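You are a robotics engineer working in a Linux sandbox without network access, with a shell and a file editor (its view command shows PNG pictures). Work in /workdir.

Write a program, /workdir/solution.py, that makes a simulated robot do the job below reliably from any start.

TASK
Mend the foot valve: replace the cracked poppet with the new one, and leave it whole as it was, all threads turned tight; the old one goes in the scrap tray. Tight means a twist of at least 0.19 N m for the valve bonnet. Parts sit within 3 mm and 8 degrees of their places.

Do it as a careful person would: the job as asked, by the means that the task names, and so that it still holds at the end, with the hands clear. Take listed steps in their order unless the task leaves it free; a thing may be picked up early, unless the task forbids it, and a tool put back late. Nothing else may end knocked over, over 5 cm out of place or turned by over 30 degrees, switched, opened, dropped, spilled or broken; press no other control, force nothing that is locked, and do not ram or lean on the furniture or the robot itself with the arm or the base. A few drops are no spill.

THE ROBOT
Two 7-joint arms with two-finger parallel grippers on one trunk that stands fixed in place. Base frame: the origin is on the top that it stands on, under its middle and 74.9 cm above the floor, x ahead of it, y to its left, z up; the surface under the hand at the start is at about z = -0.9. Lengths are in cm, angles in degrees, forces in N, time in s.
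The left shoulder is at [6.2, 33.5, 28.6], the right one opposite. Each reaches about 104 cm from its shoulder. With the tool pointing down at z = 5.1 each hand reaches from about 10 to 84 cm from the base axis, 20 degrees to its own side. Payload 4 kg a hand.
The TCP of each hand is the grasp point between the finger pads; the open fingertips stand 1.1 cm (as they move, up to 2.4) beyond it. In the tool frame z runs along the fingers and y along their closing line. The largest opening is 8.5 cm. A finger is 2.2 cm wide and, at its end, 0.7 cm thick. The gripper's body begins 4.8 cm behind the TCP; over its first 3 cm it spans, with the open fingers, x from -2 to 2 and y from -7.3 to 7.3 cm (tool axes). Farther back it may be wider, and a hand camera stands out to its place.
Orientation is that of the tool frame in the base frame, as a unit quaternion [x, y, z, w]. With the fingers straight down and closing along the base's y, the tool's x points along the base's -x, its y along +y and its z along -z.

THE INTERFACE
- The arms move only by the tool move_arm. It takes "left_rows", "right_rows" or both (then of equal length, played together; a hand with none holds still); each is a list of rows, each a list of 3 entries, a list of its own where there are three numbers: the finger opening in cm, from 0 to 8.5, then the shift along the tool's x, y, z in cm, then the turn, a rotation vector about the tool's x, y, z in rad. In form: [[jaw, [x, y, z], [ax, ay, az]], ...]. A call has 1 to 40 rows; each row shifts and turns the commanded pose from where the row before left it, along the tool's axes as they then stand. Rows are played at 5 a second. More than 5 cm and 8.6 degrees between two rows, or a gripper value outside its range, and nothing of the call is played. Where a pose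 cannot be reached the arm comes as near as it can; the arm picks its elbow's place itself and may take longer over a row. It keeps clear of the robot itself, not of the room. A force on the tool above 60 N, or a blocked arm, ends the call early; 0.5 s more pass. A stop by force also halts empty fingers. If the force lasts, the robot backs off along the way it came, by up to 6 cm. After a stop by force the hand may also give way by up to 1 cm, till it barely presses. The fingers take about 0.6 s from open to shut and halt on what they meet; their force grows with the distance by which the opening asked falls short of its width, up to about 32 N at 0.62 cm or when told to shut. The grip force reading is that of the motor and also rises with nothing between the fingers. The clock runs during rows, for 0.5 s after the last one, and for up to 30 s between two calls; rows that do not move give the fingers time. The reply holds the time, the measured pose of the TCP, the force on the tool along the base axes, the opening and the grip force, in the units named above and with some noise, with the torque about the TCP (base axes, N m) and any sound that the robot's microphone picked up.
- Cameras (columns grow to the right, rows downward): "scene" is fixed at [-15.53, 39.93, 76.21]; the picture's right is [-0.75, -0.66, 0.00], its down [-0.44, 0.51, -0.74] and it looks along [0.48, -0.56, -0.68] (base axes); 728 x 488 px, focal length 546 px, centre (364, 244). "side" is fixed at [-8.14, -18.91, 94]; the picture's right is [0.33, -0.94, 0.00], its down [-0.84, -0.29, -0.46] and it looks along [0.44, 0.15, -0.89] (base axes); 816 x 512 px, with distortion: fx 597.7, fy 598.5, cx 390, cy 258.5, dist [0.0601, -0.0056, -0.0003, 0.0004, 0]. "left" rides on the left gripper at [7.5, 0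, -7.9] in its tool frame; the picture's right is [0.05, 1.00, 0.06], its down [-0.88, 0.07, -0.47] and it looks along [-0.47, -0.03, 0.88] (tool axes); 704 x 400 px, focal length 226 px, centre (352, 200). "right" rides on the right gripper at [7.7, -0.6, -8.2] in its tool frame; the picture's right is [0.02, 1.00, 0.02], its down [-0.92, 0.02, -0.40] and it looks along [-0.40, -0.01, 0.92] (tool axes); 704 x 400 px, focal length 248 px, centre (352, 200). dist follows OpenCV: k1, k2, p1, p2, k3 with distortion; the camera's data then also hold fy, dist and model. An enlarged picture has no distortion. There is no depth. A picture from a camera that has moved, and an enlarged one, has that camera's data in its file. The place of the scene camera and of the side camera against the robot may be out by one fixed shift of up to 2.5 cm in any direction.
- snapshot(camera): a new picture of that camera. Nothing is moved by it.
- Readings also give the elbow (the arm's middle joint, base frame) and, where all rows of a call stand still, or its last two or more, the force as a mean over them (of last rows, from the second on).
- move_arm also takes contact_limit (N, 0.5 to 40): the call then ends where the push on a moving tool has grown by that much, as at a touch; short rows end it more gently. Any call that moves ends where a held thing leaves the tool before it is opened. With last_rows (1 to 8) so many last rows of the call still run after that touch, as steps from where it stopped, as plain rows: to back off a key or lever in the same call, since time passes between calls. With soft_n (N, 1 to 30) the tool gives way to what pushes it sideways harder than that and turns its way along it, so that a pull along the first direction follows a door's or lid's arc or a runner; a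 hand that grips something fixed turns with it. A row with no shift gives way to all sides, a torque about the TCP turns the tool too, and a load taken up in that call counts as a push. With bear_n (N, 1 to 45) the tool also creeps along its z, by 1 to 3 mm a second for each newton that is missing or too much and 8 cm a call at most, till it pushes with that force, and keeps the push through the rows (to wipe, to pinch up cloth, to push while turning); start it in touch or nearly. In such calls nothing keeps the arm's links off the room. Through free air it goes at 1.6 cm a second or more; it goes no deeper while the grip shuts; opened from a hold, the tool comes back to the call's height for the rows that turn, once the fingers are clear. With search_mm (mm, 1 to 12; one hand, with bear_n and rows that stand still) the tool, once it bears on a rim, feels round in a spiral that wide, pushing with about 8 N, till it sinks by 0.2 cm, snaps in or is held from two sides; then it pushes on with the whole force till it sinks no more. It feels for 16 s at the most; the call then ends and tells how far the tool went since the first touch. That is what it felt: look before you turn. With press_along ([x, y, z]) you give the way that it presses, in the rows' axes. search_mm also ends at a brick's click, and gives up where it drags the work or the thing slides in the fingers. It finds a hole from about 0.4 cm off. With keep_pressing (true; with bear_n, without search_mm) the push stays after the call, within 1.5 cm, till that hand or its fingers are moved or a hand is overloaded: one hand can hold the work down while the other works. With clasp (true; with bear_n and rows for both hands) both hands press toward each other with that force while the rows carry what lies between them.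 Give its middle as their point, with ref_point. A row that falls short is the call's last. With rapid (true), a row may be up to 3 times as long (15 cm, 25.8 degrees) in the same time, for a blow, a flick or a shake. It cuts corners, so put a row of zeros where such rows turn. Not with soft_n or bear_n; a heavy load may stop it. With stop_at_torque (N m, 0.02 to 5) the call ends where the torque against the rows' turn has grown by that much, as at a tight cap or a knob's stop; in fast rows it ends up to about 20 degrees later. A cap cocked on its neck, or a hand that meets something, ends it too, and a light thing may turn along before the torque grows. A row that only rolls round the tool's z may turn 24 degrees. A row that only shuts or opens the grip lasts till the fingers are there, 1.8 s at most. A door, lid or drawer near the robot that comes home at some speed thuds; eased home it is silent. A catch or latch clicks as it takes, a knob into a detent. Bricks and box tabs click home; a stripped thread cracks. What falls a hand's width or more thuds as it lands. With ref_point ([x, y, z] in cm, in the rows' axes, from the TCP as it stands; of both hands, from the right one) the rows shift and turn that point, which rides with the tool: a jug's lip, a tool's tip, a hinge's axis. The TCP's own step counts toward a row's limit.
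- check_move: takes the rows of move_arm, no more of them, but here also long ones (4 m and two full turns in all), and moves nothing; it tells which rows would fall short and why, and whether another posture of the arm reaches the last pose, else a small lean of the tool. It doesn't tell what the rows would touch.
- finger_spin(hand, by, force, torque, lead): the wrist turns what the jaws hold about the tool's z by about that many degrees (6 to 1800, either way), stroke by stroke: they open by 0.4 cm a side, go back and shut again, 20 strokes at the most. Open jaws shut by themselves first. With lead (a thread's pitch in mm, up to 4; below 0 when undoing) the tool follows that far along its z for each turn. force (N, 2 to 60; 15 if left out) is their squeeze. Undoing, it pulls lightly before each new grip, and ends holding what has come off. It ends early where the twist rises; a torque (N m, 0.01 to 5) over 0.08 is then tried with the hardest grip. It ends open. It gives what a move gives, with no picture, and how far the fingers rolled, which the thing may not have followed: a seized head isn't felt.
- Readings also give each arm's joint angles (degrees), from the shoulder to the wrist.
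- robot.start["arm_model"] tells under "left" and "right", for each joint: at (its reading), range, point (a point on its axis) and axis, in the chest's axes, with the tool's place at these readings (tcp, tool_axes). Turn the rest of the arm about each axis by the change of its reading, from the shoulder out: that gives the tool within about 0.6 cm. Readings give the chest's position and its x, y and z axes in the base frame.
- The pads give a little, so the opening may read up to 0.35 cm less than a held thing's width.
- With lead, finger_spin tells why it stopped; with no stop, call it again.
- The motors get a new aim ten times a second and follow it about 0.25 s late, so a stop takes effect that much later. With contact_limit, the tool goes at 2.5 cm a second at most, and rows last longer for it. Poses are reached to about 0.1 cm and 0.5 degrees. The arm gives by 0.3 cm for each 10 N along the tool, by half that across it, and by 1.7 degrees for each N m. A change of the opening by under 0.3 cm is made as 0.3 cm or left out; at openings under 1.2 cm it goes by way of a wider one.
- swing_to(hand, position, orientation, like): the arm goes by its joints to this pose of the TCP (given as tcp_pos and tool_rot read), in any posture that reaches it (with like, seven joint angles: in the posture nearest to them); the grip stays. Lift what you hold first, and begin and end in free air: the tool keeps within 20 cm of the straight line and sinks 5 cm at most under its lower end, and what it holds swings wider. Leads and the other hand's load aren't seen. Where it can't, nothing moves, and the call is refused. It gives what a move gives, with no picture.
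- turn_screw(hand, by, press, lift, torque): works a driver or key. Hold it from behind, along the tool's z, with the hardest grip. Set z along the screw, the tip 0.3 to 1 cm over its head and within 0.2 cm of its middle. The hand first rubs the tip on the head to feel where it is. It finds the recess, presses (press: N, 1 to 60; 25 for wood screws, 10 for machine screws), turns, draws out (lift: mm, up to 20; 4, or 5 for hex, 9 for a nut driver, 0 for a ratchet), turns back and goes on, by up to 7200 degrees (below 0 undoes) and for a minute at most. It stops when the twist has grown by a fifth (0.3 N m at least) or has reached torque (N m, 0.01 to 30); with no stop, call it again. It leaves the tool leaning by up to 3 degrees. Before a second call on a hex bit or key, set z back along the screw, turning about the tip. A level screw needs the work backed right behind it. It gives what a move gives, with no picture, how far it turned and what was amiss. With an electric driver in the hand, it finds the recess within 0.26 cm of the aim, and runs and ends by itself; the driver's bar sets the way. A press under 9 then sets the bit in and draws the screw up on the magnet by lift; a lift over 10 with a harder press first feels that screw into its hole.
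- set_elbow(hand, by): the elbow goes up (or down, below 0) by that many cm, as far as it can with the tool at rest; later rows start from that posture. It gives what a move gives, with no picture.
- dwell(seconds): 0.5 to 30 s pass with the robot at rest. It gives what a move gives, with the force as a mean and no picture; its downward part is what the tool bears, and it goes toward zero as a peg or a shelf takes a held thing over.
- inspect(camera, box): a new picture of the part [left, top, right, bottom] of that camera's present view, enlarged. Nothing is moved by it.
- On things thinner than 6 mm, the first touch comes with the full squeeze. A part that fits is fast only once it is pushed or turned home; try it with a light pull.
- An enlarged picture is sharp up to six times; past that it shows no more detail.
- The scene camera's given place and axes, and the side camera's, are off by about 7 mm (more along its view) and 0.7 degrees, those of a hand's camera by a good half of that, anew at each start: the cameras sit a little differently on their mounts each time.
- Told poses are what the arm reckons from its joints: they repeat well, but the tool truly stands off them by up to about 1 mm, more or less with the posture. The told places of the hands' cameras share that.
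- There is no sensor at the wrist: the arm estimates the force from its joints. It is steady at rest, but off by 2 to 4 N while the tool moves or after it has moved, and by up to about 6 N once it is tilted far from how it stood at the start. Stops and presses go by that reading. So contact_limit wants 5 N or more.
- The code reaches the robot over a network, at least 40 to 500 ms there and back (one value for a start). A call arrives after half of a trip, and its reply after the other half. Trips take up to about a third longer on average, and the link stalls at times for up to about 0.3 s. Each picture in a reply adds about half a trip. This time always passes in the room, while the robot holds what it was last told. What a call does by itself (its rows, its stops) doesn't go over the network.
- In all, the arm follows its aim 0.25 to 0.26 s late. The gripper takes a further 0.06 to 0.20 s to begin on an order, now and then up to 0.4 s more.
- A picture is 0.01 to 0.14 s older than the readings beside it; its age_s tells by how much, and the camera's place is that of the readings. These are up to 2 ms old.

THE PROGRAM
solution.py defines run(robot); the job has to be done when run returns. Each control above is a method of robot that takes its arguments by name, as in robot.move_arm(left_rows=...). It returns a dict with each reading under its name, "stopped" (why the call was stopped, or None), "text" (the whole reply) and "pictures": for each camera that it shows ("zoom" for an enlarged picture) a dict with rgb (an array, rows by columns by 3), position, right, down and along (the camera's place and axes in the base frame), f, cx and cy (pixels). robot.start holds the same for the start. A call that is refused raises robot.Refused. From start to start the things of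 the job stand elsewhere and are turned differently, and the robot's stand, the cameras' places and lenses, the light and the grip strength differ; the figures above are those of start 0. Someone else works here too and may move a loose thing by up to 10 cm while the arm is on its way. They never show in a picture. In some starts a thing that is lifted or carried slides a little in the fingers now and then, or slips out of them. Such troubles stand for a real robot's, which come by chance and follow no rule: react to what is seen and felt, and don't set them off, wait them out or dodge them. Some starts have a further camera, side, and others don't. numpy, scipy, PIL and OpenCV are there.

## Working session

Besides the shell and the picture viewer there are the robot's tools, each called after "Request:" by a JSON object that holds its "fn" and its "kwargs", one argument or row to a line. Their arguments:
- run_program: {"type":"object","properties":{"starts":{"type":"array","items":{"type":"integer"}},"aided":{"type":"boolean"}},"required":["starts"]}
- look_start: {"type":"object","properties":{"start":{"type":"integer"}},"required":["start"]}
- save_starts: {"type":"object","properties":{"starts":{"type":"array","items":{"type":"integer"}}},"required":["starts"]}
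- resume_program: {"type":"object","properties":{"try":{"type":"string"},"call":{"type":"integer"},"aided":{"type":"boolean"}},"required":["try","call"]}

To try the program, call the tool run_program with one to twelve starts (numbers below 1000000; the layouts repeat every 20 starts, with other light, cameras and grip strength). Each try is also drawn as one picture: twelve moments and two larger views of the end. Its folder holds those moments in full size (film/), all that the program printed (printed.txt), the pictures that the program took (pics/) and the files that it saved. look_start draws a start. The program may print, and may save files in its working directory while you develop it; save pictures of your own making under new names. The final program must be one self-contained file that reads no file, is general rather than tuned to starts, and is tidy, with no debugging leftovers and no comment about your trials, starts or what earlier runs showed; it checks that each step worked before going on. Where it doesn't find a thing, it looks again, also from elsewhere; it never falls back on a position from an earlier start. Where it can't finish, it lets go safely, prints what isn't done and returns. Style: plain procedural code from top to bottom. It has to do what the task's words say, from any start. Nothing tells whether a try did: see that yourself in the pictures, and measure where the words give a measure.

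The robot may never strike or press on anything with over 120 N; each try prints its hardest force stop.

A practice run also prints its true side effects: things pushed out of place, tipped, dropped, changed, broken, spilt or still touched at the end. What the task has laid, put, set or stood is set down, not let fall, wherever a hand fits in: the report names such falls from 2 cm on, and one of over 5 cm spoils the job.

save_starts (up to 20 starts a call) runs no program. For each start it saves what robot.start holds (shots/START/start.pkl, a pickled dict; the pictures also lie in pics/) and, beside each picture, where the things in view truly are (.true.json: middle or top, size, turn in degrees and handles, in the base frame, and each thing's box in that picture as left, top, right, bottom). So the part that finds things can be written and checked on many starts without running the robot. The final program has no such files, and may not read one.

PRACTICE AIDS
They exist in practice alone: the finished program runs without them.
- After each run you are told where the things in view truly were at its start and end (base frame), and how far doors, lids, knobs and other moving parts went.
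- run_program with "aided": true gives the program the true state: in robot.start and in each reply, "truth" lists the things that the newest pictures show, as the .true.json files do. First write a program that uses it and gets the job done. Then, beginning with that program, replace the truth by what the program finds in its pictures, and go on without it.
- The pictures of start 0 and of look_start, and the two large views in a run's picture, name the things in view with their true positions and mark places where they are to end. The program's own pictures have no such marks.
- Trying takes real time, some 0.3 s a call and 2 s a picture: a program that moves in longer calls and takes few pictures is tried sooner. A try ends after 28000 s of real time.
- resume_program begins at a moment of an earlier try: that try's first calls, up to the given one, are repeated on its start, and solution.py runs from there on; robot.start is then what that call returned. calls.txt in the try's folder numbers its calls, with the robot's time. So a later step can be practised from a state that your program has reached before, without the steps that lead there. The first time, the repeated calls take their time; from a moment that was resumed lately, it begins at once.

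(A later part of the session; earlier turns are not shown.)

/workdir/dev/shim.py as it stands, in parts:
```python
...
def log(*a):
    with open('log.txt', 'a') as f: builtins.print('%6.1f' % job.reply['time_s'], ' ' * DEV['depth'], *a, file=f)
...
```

Request:
{"fn": "run_program", "kwargs": {
  "starts": [0,6,9,10],
  "aided": true
}}

```text
start 0: the program ran to its end; ended at 865 s after 385 calls; force stops 0; side effects: none; picture: runs/013_start0/film.png
truly, at the start (base frame, cm): new poppet middle [31.7, 0.0, 2.5], turned 153.0 degrees; stem guide middle [23.5, -7.7, 8.6], turned -87.0 degrees; valve bonnet middle [23.5, -7.7, 8.6], turned -87.0 degrees; scrap tray top [19.9, 13.5, -0.5], turned -99.0 degrees; leaflet middle [48.5, -2.6, 12.7], turned -86.0 degrees; float arm carton middle [59.8, -42.6, 5.4], turned -25.0 degrees; poppet block middle [31.5, -22.1, 2.4], turned -97.0 degrees; check valve carton middle [50.9, 35.7, 5.4], turned -116.0 degrees
truly, at the end (base frame, cm): new poppet middle [23.5, -7.7, 6.0], turned 151.0 degrees; stem guide middle [23.5, -7.7, 8.6], turned -167.0 degrees; valve bonnet middle [23.5, -7.7, 8.6], turned -135.0 degrees; cracked poppet middle [20.0, 13.0, 2.9], turned -87.0 degrees; scrap tray top [19.9, 13.5, -0.5], turned -99.0 degrees; coupling carton middle [35.6, -65.7, 9.8], turned -116.0 degrees; check valve carton middle [50.9, 35.7, 5.4], turned -116.0 degrees; scrap tray middle [19.9, 13.5, 0.6], turned -99.0 degrees; leaflet middle [48.5, -2.6, 12.7], turned -86.0 degrees
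862 The valve is mended.

start 6: the program ran to its end; ended at 834 s after 443 calls; force stops 0; side effects: none; picture: runs/013_start6/film.png
truly, at the start (base frame, cm): new poppet middle [4.6, 10.6, 2.8], turned 45.0 degrees; valve bonnet middle [14.3, 4.2, 8.8], turned -87.0 degrees; scrap tray top [28.0, 24.5, -0.2], turned -92.0 degrees; leaflet middle [48.0, 4.5, 11.7], turned -78.0 degrees; check valve carton middle [46.0, 45.4, 5.3], turned -116.0 degrees; poppet block middle [21.4, -12.9, 0.4], turned -123.0 degrees; scrap tray middle [28.0, 24.5, 0.9], turned -92.0 degrees; float arm carton middle [45.1, -32.7, 5.3], turned -104.0 degrees; suction hose coil middle [18.3, 69.2, 3.0], turned -62.0 degrees
truly, at the end (base frame, cm): new poppet middle [14.2, 4.2, 6.1], turned 44.0 degrees; valve bonnet middle [14.3, 4.2, 8.8], turned -45.0 degrees; cracked poppet middle [27.9, 24.1, 3.2], turned -90.0 degrees; scrap tray top [28.0, 24.5, -0.2], turned -92.0 degrees; coupling carton middle [25.7, -57.5, 5.3], turned -138.0 degrees; check valve carton middle [46.0, 45.4, 5.3], turned -116.0 degrees; scrap tray middle [28.0, 24.5, 0.9], turned -92.0 degrees; leaflet middle [48.0, 4.5, 11.7], turned -78.0 degrees; float arm carton middle [45.1, -32.7, 5.3], turned -104.0 degrees
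343 Trying again: stopped in row 7 (right hand): the held thing left the tool; the commanded pose is now the measured one
374 Trying again: stopped in row 8 (right hand): the held thing left the tool; the commanded pose is now the measured one
834 The valve is mended.

start 9: the program ran to its end; ended at 959 s after 455 calls; force stops 0; side effects: none; picture: runs/013_start9/film.png
truly, at the start (base frame, cm): new poppet middle [23.9, -22.9, 2.9], turned -103.0 degrees; stem guide middle [15.2, -26.3, 9.1], turned -94.0 degrees; valve bonnet middle [15.2, -26.3, 9.1], turned -94.0 degrees; cracked poppet middle [15.2, -26.3, 6.4], turned -94.0 degrees; scrap tray top [20.2, -5.0, -0.2], turned -93.0 degrees; check valve carton middle [49.4, 14.8, 5.5], turned -152.0 degrees; leaflet middle [46.3, -28.0, 13.0], turned -87.0 degrees; scrap tray middle [20.2, -5.0, 0.9], turned -93.0 degrees; float arm carton middle [46.4, -67.8, 5.5], turned -104.0 degrees; poppet block middle [26.2, -37.9, 2.8], turned -80.0 degrees
truly, at the end (base frame, cm): new poppet middle [15.2, -26.3, 6.4], turned 30.0 degrees; stem guide middle [15.2, -26.3, 9.1], turned -91.0 degrees; valve bonnet middle [15.2, -26.3, 9.1], turned -112.0 degrees; cracked poppet middle [20.0, -4.9, 3.3], turned -169.0 degrees; scrap tray top [20.2, -5.0, -0.2], turned -93.0 degrees; leaflet middle [46.3, -28.0, 13.0], turned -87.0 degrees; poppet block middle [26.2, -37.9, 2.8], turned -80.0 degrees; suction hose coil middle [31.7, 34.3, 2.8], turned 31.0 degrees
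166 Trying again: the left hand can't get round the bonnet
956 The valve is mended.

start 10: the program ran to its end; ended at 485 s after 535 calls; force stops 0; side effects: none; picture: runs/013_start10/film.png
truly, at the start (base frame, cm): 
truly, at the end (base frame, cm): new poppet middle [5.1, -9.3, 0.9], turned -125.0 degrees; spring spacer middle [31.5, 13.5, 0.0], turned -87.0 degrees; valve spring middle [16.5, -25.5, 0.8], turned -88.0 degrees; stem guide middle [24.0, -24.0, 0.3], turned -88.0 degrees; valve bonnet middle [27.0, -13.5, 4.6], turned -142.0 degrees; cracked poppet middle [26.9, 27.0, 3.5], turned -87.0 degrees; scrap tray top [26.7, 26.8, 0.0], turned -81.0 degrees; scrap tray middle [26.7, 26.8, 1.1], turned -81.0 degrees; check valve carton middle [53.0, 47.9, 5.6], turned -89.0 degrees; leaflet middle [47.8, -2.8, 12.1], turned -89.0 degrees; suction hose coil middle [32.5, 69.4, 3.3], turned -142.0 degrees
424 Trying again: the right hand finds no way
430 Trying again: the right hand finds no way
433 Trying again: the right hand finds no way
433 Trying again: the right hand finds no way
433 Trying again: the right hand finds no way
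433 Trying again: the right hand finds no way
433 Trying again: the right hand finds no way
433 Trying again: the right hand finds no way
433 Trying again: the right hand finds no way
433 Trying again: the right hand finds no way
433 Trying again: the right hand finds no way
433 Trying again: the right hand finds no way
433 Trying again: the right hand finds no way
433 Stopping: too many tries have failed. Not done: fit the new poppet, fit the spacer, fit the spring, fit the stem guide, fit the bonnet, tighten the bonnet, check the scrap tray
433 Trying again: the right hand finds no way
433 Trying again: the right hand finds no way
433 Trying again: the right hand finds no way
433 Trying again: the right hand finds no way
433 Trying again: the right hand finds no way
433 Trying again: the right hand finds no way
433 Trying again: the right hand finds no way
433 Trying again: the right hand finds no way
433 Trying again: the right hand finds no way
433 Trying again: the right hand finds no way
433 Trying again: the right hand finds no way
433 Trying again: the right hand finds no way
433 Trying again: the right hand finds no way
433 Not done: the hands couldn't be taken clear.
```

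```bash
cd /workdir && grep -n "pick_up new" runs/013_start10/log.txt | head -2; awk '/pick_up new/{f=1} f' runs/013_start10/log.txt | cut -c1-420 | head -48; grep -v "^ *[0-9.]* *\. " runs/013_start10/log.txt | sed -n 1,70p | cut -c1-220
```

```text
267: 424.4  > pick_up new poppet valve
284: 429.7  > pick_up new poppet valve
 424.4  > pick_up new poppet valve
 424.4   = best_hold new poppet valve -> hold(left h-38 l5 s108 tcp[ 4.11 -8.48  2.46] foot[ 4.75  0.   -0.32]) cpu 0.4 strain 1.8
 424.4   CHECK right hand would fall short: row 2 (row 2: joint 4, 6 at its end (1 is at the shoulder); short by 5.7 cm and 0.0 degrees; another posture of the arm reaches the last pose)
 424.4   CHECK right hand would fall short: row 3, 4 (row 3: joint 6 at its end (1 is at the shoulder); short by 7.7 cm and 0.0 degrees; another posture of the arm reaches the last pose)
 424.4   CHECK right hand would fall short: row 3, 4 (row 3: joint 4, 6 at its end (1 is at the shoulder); short by 9.6 cm and 0.0 degrees; another posture of the arm reaches the last pose)
 424.4   CHECK right hand would fall short: row 2, 3, 4 (row 2: joint 4, 6 at its end (1 is at the shoulder); short by 0.5 cm and 0.0 degrees; another posture of the arm reaches the last pose)
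 424.4   CHECK right hand would fall short: row 2 (row 2: joint 4, 6 at its end (1 is at the shoulder); short by 5.7 cm and 0.0 degrees; another posture of the arm reaches the last pose)
 424.4   CHECK right hand would fall short: row 3, 4 (row 3: joint 6 at its end (1 is at the shoulder); short by 7.7 cm and 0.0 degrees; another posture of the arm reaches the last pose)
 424.4   CHECK right hand would fall short: row 2, 3, 4, 5 (row 2: joint 4, 6 at its end (1 is at the shoulder); short by 3.1 cm and 0.0 degrees; another posture of the arm reaches the last pose)
 424.4   CHECK right hand would fall short: row 3, 4 (row 3: joint 4, 6 at its end (1 is at the shoulder); short by 9.6 cm and 0.0 degrees; another posture of the arm reaches the last pose)
 424.4   CHECK right hand would fall short: row 2, 3, 4 (row 2: joint 4, 6 at its end (1 is at the shoulder); short by 0.5 cm and 0.0 degrees; another posture of the arm reaches the last pose)
 424.4   CHECK right hand would fall short: row 3, 4, 5, 6, 7, 8, 9, 10 (row 3: joint 4, 6 at its end (1 is at the shoulder); short by 10.2 cm and 0.0 degrees; another posture of the arm reaches the last pose)
 424.4   CHECK right hand would fall short: row 2, 3, 4, 5 (row 2: joint 4, 6 at its end (1 is at the shoulder); short by 3.1 cm and 0.0 degrees; another posture of the arm reaches the last pose)
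 424.4   CHECK right hand would fall short: row 3, 4, 5, 6, 7, 8, 9, 10 (row 3: joint 4, 6 at its end (1 is at the shoulder); short by 10.2 cm and 0.0 degrees; another posture of the arm reaches the last pose)
 424.4  PRINT Trying again: the right hand finds no way
 424.4  > back_off
 424.4   . move r 9 20 [26.89, 27.0, 14.52] h15/l-0 F [0.1, 0.9, 0.0] Mz -0.29 o 2.57 j [61, 54, -22, 53, 18, 75, -65] ez 53 right joints allow a turn about the tool's z of: [130.0, -260.0]
 429.7  > pick_up new poppet valve
 429.7   = best_hold new poppet valve -> hold(left h-38 l5 s108 tcp[ 4.11 -8.48  2.46] foot[ 4.75  0.   -0.32]) cpu 0.4 strain 1.8
 429.7   CHECK right hand would fall short: row 2 (row 2: joint 4, 6 at its end (1 is at the shoulder); short by 5.7 cm and 0.0 degrees; another posture of the arm reaches the last pose)
 429.7   CHECK right hand would fall short: row 2, 3 (row 2: joint 6 at its end (1 is at the shoulder); short by 7.7 cm and 0.0 degrees; another posture of the arm reaches the last pose)
 429.7   CHECK right hand would fall short: row 2, 3 (row 2: joint 4, 6 at its end (1 is at the shoulder); short by 9.7 cm and 0.0 degrees; another posture of the arm reaches the last pose)
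 429.7   CHECK right hand would fall short: row 2, 3, 4 (row 2: joint 4, 6 at its end (1 is at the shoulder); short by 1.8 cm and 0.0 degrees; another posture of the arm reaches the last pose)
 429.7   CHECK right hand would fall short: row 2 (row 2: joint 4, 6 at its end (1 is at the shoulder); short by 5.7 cm and 0.0 degrees; another posture of the arm reaches the last pose)
 429.7   CHECK right hand would fall short: row 2, 3 (row 2: joint 6 at its end (1 is at the shoulder); short by 7.7 cm and 0.0 degrees; another posture of the arm reaches the last pose)
 429.7   CHECK right hand would fall short: row 2, 3, 4, 5 (row 2: joint 4, 6 at its end (1 is at the shoulder); short by 4.6 cm and 0.0 degrees; another posture of the arm reaches the last pose)
 429.7   CHECK right hand would fall short: row 2, 3 (row 2: joint 4, 6 at its end (1 is at the shoulder); short by 9.7 cm and 0.0 degrees; another posture of the arm reaches the last pose)
 429.7   CHECK right hand would fall short: row 2, 3, 4 (row 2: joint 4, 6 at its end (1 is at the shoulder); short by 1.8 cm and 0.0 degrees; another posture of the arm reaches the last pose)
 429.7   CHECK right hand would fall short: row 2, 3, 4, 5, 6, 7, 8, 9 (row 2: joint 4, 6 at its end (1 is at the shoulder); short by 7.8 cm and 0.0 degrees; another posture of the arm reaches the last pose)
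 429.7   CHECK right hand would fall short: row 2, 3, 4, 5 (row 2: joint 4, 6 at its end (1 is at the shoulder); short by 4.6 cm and 0.0 degrees; another posture of the arm reaches the last pose)
 429.7   CHECK right hand would fall short: row 2, 3, 4, 5, 6, 7, 8, 9 (row 2: joint 4, 6 at its end (1 is at the shoulder); short by 7.8 cm and 0.0 degrees; another posture of the arm reaches the last pose)
 429.7  PRINT Trying again: the right hand finds no way
 429.7  > back_off
 429.7   . move r 1 20 [26.91, 26.99, 14.59] h15/l-0 F [-0.7, 0.5, -0.6] Mz -0.36 o 2.57 j [61, 54, -22, 53, 18, 75, -65] ez 53 right joints allow a turn about the tool's z of: [130.0, -260.0]
 433.0  > pick_up new poppet valve
 433.0   = best_hold new poppet valve -> hold(left h-38 l5 s108 tcp[ 4.11 -8.48  2.46] foot[ 4.75  0.   -0.32]) cpu 0.4 strain 1.8
 433.0   CHECK right hand would fall short: row 2 (row 2: joint 4, 6 at its end (1 is at the shoulder); short by 5.6 cm and 0.0 degrees; another posture of the arm reaches the last pose)
 433.0   CHECK right hand would fall short: row 2, 3 (row 2: joint 4, 6 at its end (1 is at the shoulder); short by 7.6 cm and 0.0 degrees; another posture of the arm reaches the last pose)
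 433.0   CHECK right hand would fall short: row 2, 3 (row 2: joint 6 at its end (1 is at the shoulder); short by 9.7 cm and 0.0 degrees; another posture of the arm reaches the last pose)
 433.0   CHECK right hand would fall short: row 2, 3, 4 (row 2: joint 4, 6 at its end (1 is at the shoulder); short by 1.8 cm and 0.0 degrees; another posture of the arm reaches the last pose)
 433.0   CHECK right hand would fall short: row 2 (row 2: joint 4, 6 at its end (1 is at the shoulder); short by 5.6 cm and 0.0 degrees; another posture of the arm reaches the last pose)
 433.0   CHECK right hand would fall short: row 2, 3 (row 2: joint 4, 6 at its end (1 is at the shoulder); short by 7.6 cm and 0.0 degrees; another posture of the arm reaches the last pose)
 433.0   CHECK right hand would fall short: row 2, 3, 4, 5 (row 2: joint 4, 6 at its end (1 is at the shoulder); short by 4.4 cm and 0.0 degrees; another posture of the arm reaches the last pose)
 433.0   CHECK right hand would fall short: row 2, 3 (row 2: joint 6 at its end (1 is at the shoulder); short by 9.7 cm and 0.0 degrees; another posture of the arm reaches the last pose)
 433.0   CHECK right hand would fall short: row 2, 3, 4 (row 2: joint 4, 6 at its end (1 is at the shoulder); short by 1.8 cm and 0.0 degrees; another posture of the arm reaches the last pose)
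 433.0   CHECK right hand would fall short: row 2, 3, 4, 5, 6, 7, 8, 9 (row 2: joint 4, 6 at its end (1 is at the shoulder); short by 7.8 cm and 0.0 degrees; another posture of the arm reaches the last pose)
 433.0   CHECK right hand would fall short: row 2, 3, 4, 5 (row 2: joint 4, 6 at its end (1 is at the shoulder); short by 4.4 cm and 0.0 degrees; another posture of the arm reaches the last pose)
 433.0   CHECK right hand would fall short: row 2, 3, 4, 5, 6, 7, 8, 9 (row 2: joint 4, 6 at its end (1 is at the shoulder); short by 7.8 cm and 0.0 degrees; another posture of the arm reaches the last pose)
  20.4  > check_camera left
  20.4   look w001_check_camera.pkl None
  26.0   look w002_check_camera.pkl [38.16 27.02 35.68]
  27.5   look w003_check_camera.pkl [38.16 27.02 35.68]
  29.2   = mount_error [view, view] -> [[ 0.11  0.22 -0.96], 0.98] cpu 1.8 
  29.2   look w004_check_camera.pkl None
  29.2  = check_camera -> True cpu 2.1 
  29.2  > check_camera right
  29.2   look w005_check_camera.pkl None
  38.3   look w006_check_camera.pkl [ 37.99 -27.05  35.63]
  39.8   look w007_check_camera.pkl [ 38.03 -27.06  35.73]
  41.5   = mount_error [view, view] -> [[-0.2   0.15 -0.51], 0.98] cpu 1.9 
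  41.5   look w008_check_camera.pkl None
  41.5  = check_camera -> True cpu 2.1 
  41.5  > map_bench [] [[37, 27, 36], [26, 14, 38]]
  49.2   look w009_map_bench.pkl None
  51.7   look w010_map_bench.pkl None
  57.9   look w011_map_bench.pkl None
  60.3   look w012_map_bench.pkl None
  60.3  = map_bench -> True cpu 2.3 valve [21.5  3.5 -0.5] {foot=[21.5   3.5   4.76] axis=[0. 0. 1.] score=0.68} tray [26.64 26.96  0.  ]
  60.3  > touch_bench
  77.4  = touch_bench -> True cpu 0.4 
  77.4  > measure_valve
  77.4   > close_views bonnet {foot=[21.5   3.5   4.26] axis=[0. 0. 1.]}
  81.0    look w013_close_views.pkl [21.5   3.5   9.12]
  84.8    look w014_close_views.pkl [21.5   3.5   9.12]
  84.8   = close_views -> [view, view] cpu 0.5 
  84.8  = measure_valve -> True cpu 1.7 valve [21.53  3.52 -0.4 ] size 1.030 TRUTH [21.5, 3.5, 9.4] tilt 0 ERR [0.03 0.02 0.01]
  84.8  > hunt new poppet
  96.4   look w015_hunt.pkl [18.53  3.52 -0.4 ]
  96.4   look w016_hunt.pkl [18.28  1.02  3.93]
  96.4   = best_fit [view] new poppet {foot=[18.28  1.02  7.46] axis=[ 0.  0. -1.] score=0.68} -> {foot=[18.19  0.96  7.11] axis=[-0.03  0.   -1.  ] score=0.60} cpu 0.3 
  96.4   = is_it view new poppet {foot=[18.19  0.96  7.11] axis=[-0.03  0.   -1.  ] score=0.60} -> False cpu 0.0 
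  96.4   look w017_hunt.pkl [15.03 -1.98  0.93]
  96.4   = best_fit [view] new poppet {foot=[17.33  0.58  1.73] axis=[-0.65 -0.72 -0.22] score=0.52} -> {foot=[16.22 -0.59 -1.54] axis=[0.01 0.04 1.  ] score=0.47} cpu 0.3 
  96.4   = is_it view new poppet {foot=[16.22 -0.59 -1.54] axis=[0.01 0.04 1.  ] score=0.47} -> False cpu 0.0 
  96.4   look w018_hunt.pkl [14.28  0.52  0.93]
  96.4   = best_fit [view] new poppet {foot=[17.64 -0.19  1.73] axis=[-0.95  0.2  -0.22] score=0.35} -> {foot=[16.19 -0.54 -1.53] axis=[0.02 0.01 1.  ] score=0.47} cpu 0.3 
  96.4   = is_it view new poppet {foot=[16.19 -0.54 -1.53] axis=[0.02 0.01 1.  ] score=0.47} -> False cpu 0.0 
  96.4   look w019_hunt.pkl [ 0.53  3.52 -0.4 ]
  96.4   look w020_hunt.pkl [ 5.28 -8.98  0.93]
  96.4   = best_fit [view] new poppet {foot=[  8.06 -11.     1.73] axis=[-0.79  0.57 -0.22] score=0.48} -> {foot=[  7.73 -11.3    1.53] axis=[-0.77  0.6  -0.23] score=0.62} cpu 0.4 
  96.4   = is_it view new poppet {foot=[  7.73 -11.3    1.53] axis=[-0.77  0.6  -0.23] score=0.62} -> True cpu 0.0 
  96.4   > close_views new poppet {foot=[  7.73 -11.3    1.53] axis=[-0.77  0.6  -0.23] score=0.62}
 113.3    look w021_close_views.pkl [ 5.01 -9.2   0.73]
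 120.5    look w022_close_views.pkl [ 5.01 -9.2   0.73]
 120.5   = close_views -> [view, view] cpu 0.3 
 120.5   = best_fit [view, view] new poppet {foot=[  7.73 -11.3    1.53] axis=[-0.77  0.6  -0.23] score=0.62} -> {foot=[  7.84 -11.36   1.79] axis=[-0.77  0.6  -0.22] score=0.63} cpu 2.7 
 120.5   = is_it view new poppet {foot=[  7.84 -11.36   1.79] axis=[-0.77  0.6  -0.22] score=0.63} -> True cpu 0.0 
 120.5  > pick_up bonnet bench
 120.5   = best_hold bonnet bench -> hold(left h-75 l0 s0 tcp[21.53  3.52 13.74] foot[ 0.    0.   -9.34]) cpu 0.7 strain 0.2
 127.3   look w023_pick_up.pkl [21.53  3.52  9.41]
 127.3   refine bonnet 1 {foot=[21.52  3.48  4.45] axis=[0. 0. 1.] score=0.81} moved [-0.   -0.05  0.05]
 127.3   = locate left bonnet {foot=[21.53  3.52  4.4 ] axis=[0. 0. 1.]} 1.20 -> {foot=[21.52  3.48  4.45] axis=[0. 0. 1.] score=0.81} cpu 0.1 
 131.4   > unscrew hold(left h-75 l0 s0 tcp[21.52  3.48 13.79] foot[ 0.    0.   -9.34])
 258.9  > put_down bench
 266.8   > lower hold(left h-75 l0 s0 tcp[21.52  3.48 13.79] foot[ 0.    0.   -9.34]) {cost=1.53 tcp=[ 27.   -13.5    8.94] turn=h-75/l0 place={foot=[ 27.  -13.5  -0.4] axis=[ 0. -0.  1.]}}
 274.1   = lower -> True cpu 0.0 
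 276.8   look w024_put_down.pkl [ 27.02 -13.47   4.61]
 276.8   refine bonnet 1 {foot=[ 27.04 -13.45  -0.37] axis=[0. 0. 1.] score=0.76} moved [0.02 0.02 0.03]
 276.8   = locate left bonnet {foot=[ 27.02 -13.47  -0.4 ] axis=[ 0. -0.  1.]} 1.20 -> {foot=[ 27.04 -13.45  -0.37] axis=[0. 0. 1.] score=0.76} cpu 0.1 
 276.8  > pick_up stem guide bench
 276.8   = best_hold stem guide bench -> hold(left h-45 l0 s0 tcp[21.53  3.52 11.74] foot[ 0.    0.   -3.01]) cpu 1.0 strain 0.8
 281.6   look w025_pick_up.pkl [21.53  3.52  9.41]
 281.6   refine stem guide 1 {foot=[21.5   3.5   8.74] axis=[0. 0. 1.] score=0.84} moved [-0.02 -0.03  0.01]
 281.6   = locate left stem guide {foot=[21.53  3.52  8.73] axis=[0. 0. 1.]} 1.20 -> {foot=[21.5   3.5   8.74] axis=[0. 0. 1.] score=0.84} cpu 0.1 
 290.0  > put_down bench
 298.5   > lower hold(left h-45 l0 s0 tcp[21.5   3.5  11.75] foot[-0.03 -0.   -3.13]) {cost=2.74 tcp=[ 24.02 -24.02   2.73] turn=h-45/l0 place={foot=[ 24.  -24.   -0.4] axis=[ 0. -0.  1.]}}
 306.8   = lower -> True cpu 0.0 
 309.3   look w026_put_down.pkl [ 23.97 -24.01   0.28]
```

View /workdir/runs/013_start10/film.png

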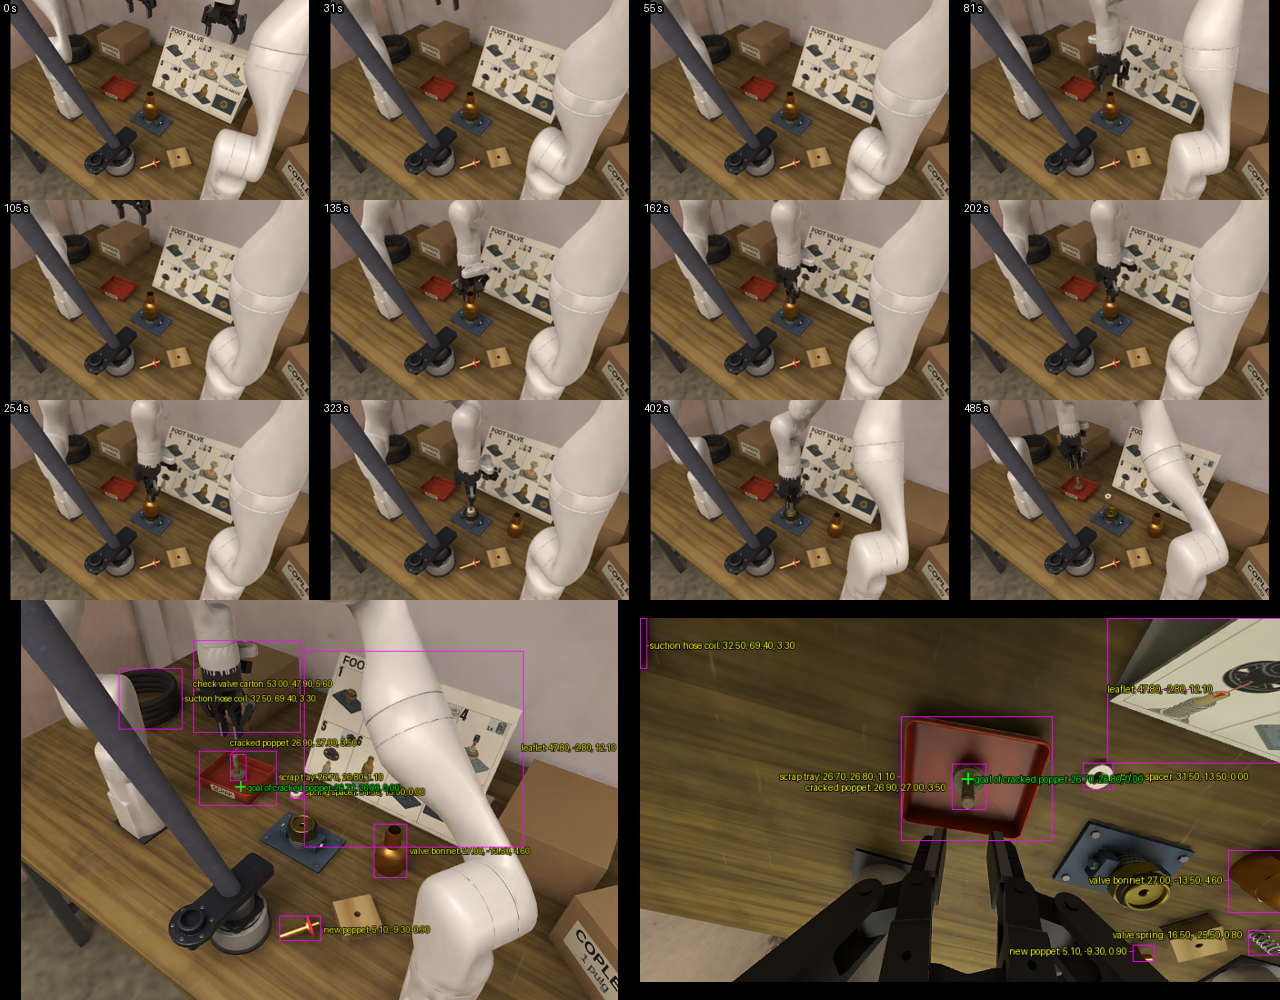

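```bash
cd /workdir && cat > dev/sum.sh <<'EOF'
#!/bin/bash
# condensed log
grep -E "best_hold|> lower|locate|PRINT|> hunt|best_fit \[view, view\]|measure_valve ->|CHECK|REFUSED|refine bonnet 2|mount_error" $1/log.txt | sed -E 's/\{foot=[^}]*\} (1.20 )?->/->/; s/axis=\[ ?-?0\. +-?0\. +1\.\]//g; s/cpu [0-9.]+//; s/ foot\[[^]]*\]//; s/> lower hold\([^)]*\)/put/; s/place=.*//; s/ +/ /g' | cut -c1-${2:-190}
EOF
chmod +x dev/sum.sh; dev/sum.sh runs/013_start0; echo; awk '$1>=330 && $1<=420' runs/013_start6/log.txt | cut -c1-200 | sed 's/right joints allow.*//' | grep -v "refine\|look w" | head -60; echo; awk '$1>=150 && $1<=170' runs/013_start9/log.txt | cut -c1-220
```

```text
 28.1 = mount_error [view, view] -> [[ 0.15 -0.44 -0.4 ], 0.98] 
 39.3 = mount_error [view, view] -> [[0.17 0.14 0.11], 0.98] 
 90.0 = measure_valve -> True valve [23.53 -7.69 -0.88] size 1.000 TRUTH [23.5, -7.7, 8.6] tilt 0 ERR [0.03 0.01 0.04]
 90.0 > hunt new poppet
 128.4 = best_fit [view, view] new poppet -> {foot=[31.74 0.03 -1.07] axis=[-0.01 -0.01 1. ] score=0.80} TRUTH [31.7, 0.0, 2.5] tilt 0 ERR [ 0.02 0.01 -0.14]
 128.4 = best_hold bonnet bench -> hold(left h-60 l0 s0 tcp[23.53 -7.69 12.92]) strain 0.2
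 144.1 = locate left bonnet -> {foot=[23.53 -7.71 3.82] score=0.82} TRUTH [23.5, -7.7, 8.6] tilt 0 ERR [ 0.03 -0.01 0.08]
 279.9 put {cost=1.47 tcp=[ 21. -24. 8.26] turn=h-60/l0 
 291.1 = locate left bonnet -> {foot=[ 20.95 -23.92 -0.84] score=0.86} TRUTH [20.9, -23.9, 4.0] tilt 0 ERR [ 0.05 -0.02 0.02]
 291.1 = best_hold stem guide bench -> hold(left h-90 l0 s0 tcp[23.53 -7.69 10.97]) strain 1.2
 295.4 = locate left stem guide -> {foot=[23.52 -7.7 7.98] score=0.77} TRUTH [23.5, -7.7, 8.6] tilt 0 ERR [0.02 0. 0.04]
 309.3 put {cost=3.16 tcp=[12. -8.99 2.12] turn=h-90/l0 
 320.9 = locate left stem guide -> {foot=[11.97 -9.02 -0.85] score=0.80} TRUTH [12.0, -9.0, -0.2] tilt 0 ERR [-0.03 -0.02 0.01]
 320.9 = best_hold spring bench -> hold(left h-120 l0 s0 tcp[23.53 -7.69 8.22]) strain 2.5
 326.1 = locate left spring -> {foot=[23.45 -7.7 5.49] score=0.65} TRUTH [23.5, -7.7, 6.7] tilt 0 ERR [-0.05 -0. 0.04]
 339.9 put {cost=3.29 tcp=[ 13.48 -16.53 1.82] turn=h-120/l0 
 351.8 = locate left spring -> {foot=[ 13.45 -16.52 -0.88] score=0.63} TRUTH [13.5, -16.5, 0.3] tilt 0 ERR [-0.05 -0.02 0.07]
 351.8 = best_hold spacer bench -> hold(left h-135 l0 s0 tcp[23.53 -7.69 7.14]) strain 1.6
 357.7 = locate left spacer -> {foot=[23.47 -7.66 4.59] score=0.87} TRUTH [23.5, -7.7, 5.0] tilt 0 ERR [-0.03 0.04 0.03]
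 371.9 put {cost=4.27 tcp=[31.48 7.48 1.65] turn=h-135/l0 
 381.5 = locate left spacer -> {foot=[31.57 7.51 -0.89] score=0.84} TRUTH [31.6, 7.5, -0.5] tilt 0 ERR [-0.03 0.01 0.04]
 381.5 = best_hold cracked poppet tray -> hold(right h15 l0 s0 tcp[23.53 -7.69 8.91]) strain 0.1
 398.9 = locate right cracked poppet -> {foot=[23.52 -7.68 2.52] score=0.78} TRUTH [23.5, -7.6, 6.0] tilt 0 ERR [ 0.02 -0.08 -0.05]
 413.3 put {cost=0.36 tcp=[20.03 13.01 5.94] turn=h15/l-0 
 422.9 = locate right cracked poppet -> {foot=[20.11 12.97 -0.46] score=0.76} TRUTH [20.0, 13.0, 2.9] tilt 0 ERR [ 0.11 -0.03 0.06]
 422.9 = best_hold new poppet valve -> hold(right h90 l0 s0 tcp[31.72 0.01 5.53]) strain 0.3
 429.7 = locate right new poppet -> {foot=[31.71 0.11 -0.85] score=0.82} TRUTH [31.7, 0.0, 2.5] tilt 0 ERR [0.01 0.11 0.08]
 443.7 put {cost=0.11 tcp=[23.51 -7.63 8.89] turn=h90/l-0 
 452.9 = locate right new poppet -> {foot=[23.56 -7.67 2.53] score=0.83} TRUTH [23.6, -7.7, 6.0] tilt 0 ERR [-0.04 0.03 -0.04]
 452.9 = best_hold spacer valve -> hold(right h135 l0 s0 tcp[31.57 7.51 1.65]) strain 1.7
 460.7 = locate right spacer -> {foot=[31.54 7.56 -0.91] score=0.87} TRUTH [31.6, 7.5, -0.5] tilt 0 ERR [-0.06 0.06 0.03]
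 473.3 put {cost=2.21 tcp=[23.56 -7.69 7.2 ] turn=h135/l-0 
 488.3 = locate right spacer -> {foot=[23.5 -7.67 4.61] score=0.85} TRUTH [23.6, -7.7, 5.0] tilt 0 ERR [-0.1 0.03 0.04]
 488.3 = best_hold spring valve -> hold(left h0 l0 s0 tcp[ 13.45 -16.52 1.86]) strain 1.5
 516.4 = locate left spring -> {foot=[ 13.55 -16.46 -0.9 ] score=0.73} TRUTH [13.5, -16.5, 0.3] tilt 0 ERR [0.05 0.04 0.05]
 528.3 put {cost=2.78 tcp=[23.57 -7.67 8.2 ] turn=h0/l-0 
 541.8 = locate left spring -> {foot=[23.54 -7.69 5.47] score=0.65} TRUTH [23.5, -7.7, 6.7] tilt 0 ERR [0.04 0.01 0.02]
 541.8 = best_hold stem guide valve -> hold(left h-30 l0 s0 tcp[11.97 -9.02 2.14]) strain 0.9
 549.2 = locate left stem guide -> {foot=[11.98 -8.94 -0.82] score=0.87} TRUTH [12.0, -9.0, -0.2] tilt 0 ERR [-0.02 0.06 0.04]
 559.8 put {cost=1.62 tcp=[23.5 -7.66 11.01] turn=h-30/l0 
 569.0 = locate left stem guide -> {foot=[23.52 -7.71 7.97] score=0.85} TRUTH [23.5, -7.7, 8.6] tilt 0 ERR [ 0.02 -0.01 0.03]
 569.0 = best_hold bonnet valve -> hold(left h-60 l0 s0 tcp[ 20.95 -23.92 8.31]) strain 0.1
 573.8 = locate left bonnet -> {foot=[ 20.95 -23.95 -0.81] score=0.86} TRUTH [20.9, -23.9, 4.0] tilt 0 ERR [ 0.05 -0.05 0.05]
 586.5 put {cost=0.15 tcp=[23.52 -7.69 12.97] turn=h-60/l0 
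 601.3 = locate left bonnet -> {foot=[23.38 -7.48 4.44] score=0.69} TRUTH [23.5, -7.6, 9.3] tilt 2 ERR [-0.12 0.12 -0. ]
 601.3 = best_hold bonnet valve -> hold(left h-60 l0 s0 tcp[23.38 -7.48 13.58]) strain 0.1
 603.5 = locate left bonnet -> {foot=[23.37 -7.45 4.47] score=0.70} TRUTH [23.5, -7.6, 9.3] tilt 2 ERR [-0.13 0.15 0.03]
 853.2 refine bonnet 2 {foot=[23.52 -7.68 3.73] score=0.84} moved [ 0.01 -0.01 -0.05]
 862.0 = locate left cracked poppet -> {foot=[20.13 13.18 -0.46] score=0.66} TRUTH [20.0, 13.0, 2.9] tilt 0 ERR [0.13 0.18 0.07]
 862.0 PRINT The valve is mended.

 330.5   = locate right spring {foot=[14.96 18.07 -0.58] axis=[0. 0. 1.]} 1.20 -> {foot=[14.93 18.13 -0.59] axis=[0. 0. 1.] score=0.69} cpu 0.1 TRUTH [15.0, 18.1, 0.6] tilt 0 ERR [-0.07  0.03  0.04]
 330.5  > pick_up spacer bench
 330.5   = best_hold spacer bench -> hold(right h75 l0 s0 tcp[14.27  4.18  7.36] foot[ 0.    0.   -2.55]) cpu 1.0 strain 1.8
 330.5   . move r 8  [14.24, 4.22, 13.78] h75/l0 F [0.2, 0.9, 0.8] Mz 0.25 o 4.08 j [-71, -29, -132, 112, -28, 50, 29] ez 64 
 334.2   . move r 7 9 [14.4, 4.2, 10.31] h75/l0 F [0.9, -0.2, 0.4] Mz 0.26 o 4.08 j [-74, -33, -134, 114, -33, 45, 33] ez 63 
 336.2   = locate right spacer {foot=[14.27  4.18  4.81] axis=[0. 0. 1.]} 1.20 -> {foot=[14.26  4.23  4.81] axis=[0. 0. 1.] score=0.86} cpu 0.1 TRUTH [14.3, 4.2, 5.2] tilt 0 ERR [-0.04  0.03  0.04]
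 336.2   . move r 1  [14.25, 4.25, 10.26] h75/l-0 F [1.3, -0.8, 0.1] Mz 0.26 o 4.08 j [-74, -33, -134, 115, -33, 45, 34] ez 63 
 337.1   . move r 9 7 [14.26, 4.2, 7.35] h75/l0 F [0.9, -1.0, 1.2] Mz 0.22 o 4.08 j [-76, -36, -137, 116, -37, 41, 37] ez 62 
 339.5   . move r 1  [14.26, 4.2, 7.38] h75/l0 F [0.9, -1.1, 1.4] Mz 0.2 o 2.57 j [-76, -36, -137, 116, -37, 41, 37] ez 62 
 340.6   . move r 7 14 [14.22, 4.2, 10.38] h75/l0 F [1.1, -0.3, 0.6] Mz -0.08 o 1.13 j [-73, -33, -134, 114, -32, 45, 32] ez 63 
 342.6  PRINT Trying again: stopped in row 7 (right hand): the held thing left the tool; the commanded pose is now the measured one
 342.6  > back_off
 342.6   . move r 1  [14.21, 4.2, 10.38] h75/l0 F [0.4, 0.0, 1.5] Mz -0.07 o 3.91 j [-73, -33, -134, 114, -32, 45, 32] ez 63 
 343.8   . move r 7 20 [14.17, 4.19, 13.83] h75/l0 F [1.4, -0.2, 1.1] Mz 0.0 o 3.91 j [-70, -29, -131, 112, -28, 50, 29] ez 64 
 345.7  > hunt spacer
 345.7   > close_views spacer {foot=[14.26  4.21  4.81] axis=[0. 0. 1.]}
 345.7    . move r 3  [14.3, 4.27, 13.86] h75/l0 F [1.2, -0.4, 1.2] Mz 0.04 o 6.0 j [-71, -29, -131, 111, -28, 51, 29] ez 64 
 347.6    . move r 7 9 [14.28, 4.14, 10.49] h75/l0 F [1.2, 0.5, 2.9] Mz 0.2 o 6.0 j [-73, -33, -134, 114, -33, 46, 33] ez 63 
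 349.6    . move r 14  [14.28, 4.24, 13.88] h-15/l-0 F [0.1, 0.5, 0.9] Mz 0.14 o 6.0 j [-59, -40, -108, 112, -44, 61, -44] ez 60 
 353.2    . move r 7 9 [14.23, 4.14, 10.52] h-15/l-0 F [1.1, 0.3, 0.8] Mz 0.07 o 6.0 j [-62, -42, -114, 114, -47, 56, -42] ez 59 
 355.2   = close_views -> [view, view] cpu 0.6 
 355.2   = best_fit [view, view] spacer {foot=[14.26  4.21  4.81] axis=[0. 0. 1.]} -> {foot=[14.25  4.16  4.81] axis=[0.04 0.02 1.  ] score=0.87} cpu 1.1 TRUTH [14.3, 4.2, 5.2] tilt 0 ERR [-0.04 -0.03
 355.2   = is_it view spacer {foot=[14.25  4.16  4.81] axis=[0.04 0.02 1.  ] score=0.87} -> True cpu 0.0 
 355.2  > pick_up spacer bench
 355.2   = best_hold spacer bench -> hold(right h0 l0 s0 tcp[14.26  4.17  7.36] foot[ 0.    0.   -2.55]) cpu 0.7 strain 1.8
 355.2   . move r 4  [14.27, 4.21, 13.89] h-0/l0 F [0.9, 0.3, -0.1] Mz -0.02 o 4.01 j [-61, -37, -113, 111, -41, 58, -33] ez 61 
 358.9   . move r 8 9 [14.23, 4.17, 10.22] h0/l0 F [0.3, 0.1, 0.9] Mz 0.1 o 4.01 j [-64, -40, -118, 114, -45, 53, -29] ez 60 
 361.1   = locate right spacer {foot=[14.26  4.17  4.81] axis=[0. 0. 1.]} 1.20 -> {foot=[14.34  4.19  4.8 ] axis=[0. 0. 1.] score=0.87} cpu 0.1 TRUTH [14.3, 4.2, 5.2] tilt 0 ERR [ 0.04 -0.01  0.03]
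 361.1   . move r 1  [14.36, 4.2, 10.35] h-0/l0 F [0.0, 0.4, 0.8] Mz 0.16 o 4.01 j [-64, -40, -117, 114, -45, 53, -29] ez 60 
 362.0   . move r 9 7 [14.34, 4.12, 7.34] h0/l0 F [0.6, 1.0, 0.5] Mz 0.23 o 4.01 j [-67, -42, -123, 116, -48, 49, -27] ez 59 
 364.4   . move r 1  [14.35, 4.13, 7.36] h0/l0 F [0.5, 1.0, 0.8] Mz 0.23 o 2.59 j [-67, -42, -123, 116, -48, 49, -27] ez 59 
 365.6   . move r 7 14 [14.31, 4.21, 10.37] h0/l0 F [0.3, 1.2, 0.8] Mz -0.12 o 2.59 j [-65, -39, -119, 114, -44, 53, -30] ez 60 
 367.5   . move r 3  [14.37, 4.2, 14.0] h0/l-0 F [0.7, -0.2, -0.1] Mz 0.17 o 2.59 j [-62, -36, -115, 112, -39, 56, -34] ez 62 
 368.7  > put_down bench
 368.7   . move r 12  [31.51, -10.54, 13.98] h-0/l-0 F [0.2, -0.3, 1.6] Mz 0.18 o 2.59 j [-95, -30, -116, 119, -35, 51, 0] ez 64 
 372.4   . move r 18 9 [31.52, -10.5, 10.39] h0/l-0 F [1.1, -0.6, 2.2] Mz 0.33 o 0.0 j [-100, -34, -120, 121, -41, 47, 5] ez 63 
 374.3  PRINT Trying again: stopped in row 8 (right hand): the held thing left the tool; the commanded pose is now the measured one
 374.3  > back_off
 374.3   . move r 1  [31.5, -10.52, 10.36] h0/l-0 F [1.1, -0.6, 2.2] Mz 0.32 o 3.89 j [-100, -34, -121, 122, -41, 46, 5] ez 63 
 375.7   . move r 7 20 [31.51, -10.48, 13.88] h0/l-0 F [0.7, -0.4, 1.5] Mz 0.09 o 3.89 j [-96, -30, -115, 119, -36, 52, 0] ez 64 
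 377.6  > hunt spacer
 377.6   . move r 14  [44.04, -8.0, 41.86] h0/l0 F [0.2, 0.2, 1.5] Mz 0.03 o 8.52 j [-115, -30, -111, 59, -29, 106, -7] ez 64 
 381.3   = best_fit [view] spacer {foot=[ 33.27 -16.    -0.58] axis=[0. 0. 1.] score=0.88} -> {foot=[ 33.21 -16.09  -0.88] axis=[0.07 0.03 1.  ] score=0.87} cpu 0.2 TRUTH [33.3, -16.2, -0.2] tilt 180 
 381.3   = is_it view spacer {foot=[ 33.21 -16.09  -0.88] axis=[0.07 0.03 1.  ] score=0.87} -> True cpu 0.0 
 381.3   > close_views spacer {foot=[ 33.21 -16.09  -0.88] axis=[0.07 0.03 1.  ] score=0.87}
 381.3    . move r 22  [33.29, -16.23, 13.95] h90/l0 F [-0.5, -0.5, 0.5] Mz 0.0 o 6.05 j [-113, -22, -130, 122, -23, 45, 88] ez 67 
 389.3    . move r 18 9 [33.34, -16.04, 4.98] h90/l0 F [0.9, -0.4, 1.5] Mz 0.2 o 6.05 j [-125, -33, -143, 128, -40, 29, 103] ez 63 
 393.5    . move r 21  [33.17, -16.04, 13.84] h-45/l-0 F [1.6, 0.5, 0.6] Mz 0.24 o 6.05 j [-96, -41, -96, 122, -48, 62, -19] ez 59 
 398.5    . move r 18 9 [33.2, -16.03, 5.0] h-45/l0 F [1.0, 0.9, 0.9] Mz 0.33 o 6.05 j [-105, -49, -109, 127, -64, 53, -7] ez 55 
 402.7   = close_views -> [view, view] cpu 0.3 
 402.7   = best_fit [view, view] spacer {foot=[ 33.21 -16.09  -0.88] axis=[0.07 0.03 1.  ] score=0.87} -> {foot=[ 35.67 -12.45   2.58] axis=[-0.99 -0.07 -0.12] score=0.11} cpu 1.2 
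 402.7   = is_it view spacer {foot=[ 35.67 -12.45   2.58] axis=[-0.99 -0.07 -0.12] score=0.11} -> False cpu 0.0 
 402.7   . move r 18  [44.03, -7.83, 41.87] h-0/l0 F [0.5, -0.4, 0.0] Mz 0.0 o 8.52 j [-114, -32, -106, 59, -32, 107, -5] ez 63 
 408.4   = best_fit [view] spacer {foot=[ 34.23 -21.68   0.73] axis=[ 0.67 -0.74  0.  ] score=0.58} -> {foot=[ 35.24 -21.9    0.88] axis=[-0.66  0.75  0.  ] score=0.56} cpu 0.2 
 408.4   = is_it view spacer {foot=[ 35.24 -21.9    0.88] axis=[-0.66  0.75  0.  ] score=0.56} -> False cpu 0.0 
 408.4   = best_fit [view] spacer {foot=[40.95  2.25  0.73] axis=[-1.  0.  0.] score=0.50} -> {foot=[40.8   2.06  0.63] axis=[ 0.88  0.48 -0.08] score=0.67} cpu 0.2 
 408.4   = is_it view spacer {foot=[40.8   2.06  0.63] axis=[ 0.88  0.48 -0.08] score=0.67} -> True cpu 0.0 
 408.4   > close_views spacer {foot=[40.8   2.06  0.63] axis=[ 0.88  0.48 -0.08] score=0.67}
 408.4   = close_views -> [] cpu 0.1 
 408.4   = best_fit [view] spacer {foot=[ 43.44 -10.91   0.73] axis=[-0.98 -0.21  0.  ] score=0.63} -> {foot=[ 45.01 -10.89   0.17] axis=[-0.97 -0.19  0.14] score=0.58} cpu 0.2 

 155.3   CHECK left hand would fall short: row 5, 6 (row 5: the arm would meet the robot's body; short by 1.1 cm and 0.0 degrees; no clear posture reaches the last pose from here; it does with the tool turned by [-14.0, 
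 155.3   CHECK left hand would fall short: row 6, 7 (row 6: the arm would meet the robot's body; short by 0.9 cm and 0.0 degrees; no clear posture reaches the last pose from here; it does with the tool turned by [-14.0, 
 155.3   CHECK left hand would fall short: row 7, 8 (row 7: the arm would meet the robot's body; short by 0.9 cm and 0.0 degrees; no clear posture reaches the last pose from here; it does with the tool turned by [-14.0, 
 155.3   . move l 15  [15.32, -26.34, 17.64] h-30/l-0 F [0.6, 2.2, 0.9] Mz 0.09 o 4.41 j [104, 53, 55, 63, -41, 82, -26] ez 53 left joints allow a turn about the tool's z of: [0.0, 0.0]
 163.5   look w027_pick_up.pkl [ 15.29 -26.32   9.2 ]
 163.5   refine bonnet 1 {foot=[ 15.26 -26.31   4.22] axis=[0. 0. 1.] score=0.77} moved [-0.04  0.01 -0.03]
 163.5   = locate left bonnet {foot=[ 15.29 -26.32   4.25] axis=[0. 0. 1.]} 1.20 -> {foot=[ 15.26 -26.31   4.22] axis=[0. 0. 1.] score=0.77} cpu 0.1 TRUTH [15.2, -26.3, 9.1] tilt 0 ERR [ 0.06 -0.01  0.07]
 163.5   . move l 1  [15.26, -26.31, 17.5] h-30/l-0 F [0.1, 2.1, 0.6] Mz 0.16 o 4.41 j [104, 53, 55, 63, -41, 81, -26] ez 53 left joints allow a turn about the tool's z of: [0.0, 0.0]
 164.8   . move l 12 7 [15.28, -26.3, 17.36] h-30/l-0 F [-0.2, 1.6, 1.1] Mz 0.11 o 4.41 j [104, 53, 55, 63, -41, 81, -26] ez 53 left hand out of reach, approached as far as the arm can: row 2 (row 2: the arm would meet t
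 165.9  PRINT Trying again: the left hand can't get round the bonnet
 165.9  > back_off
 165.9  > hunt bonnet
 165.9   > close_views bonnet {foot=[ 15.29 -26.32   4.25] axis=[0. 0. 1.]}
 165.9    . move l 20  [15.65, -25.74, 18.87] h-120/l-20 F [0.2, 0.9, 0.0] Mz 0.03 o 6.0 j [92, 37, 32, 84, -42, 57, 74] ez 61 left joints allow a turn about the tool's z of: [170.0, -180.0]
```

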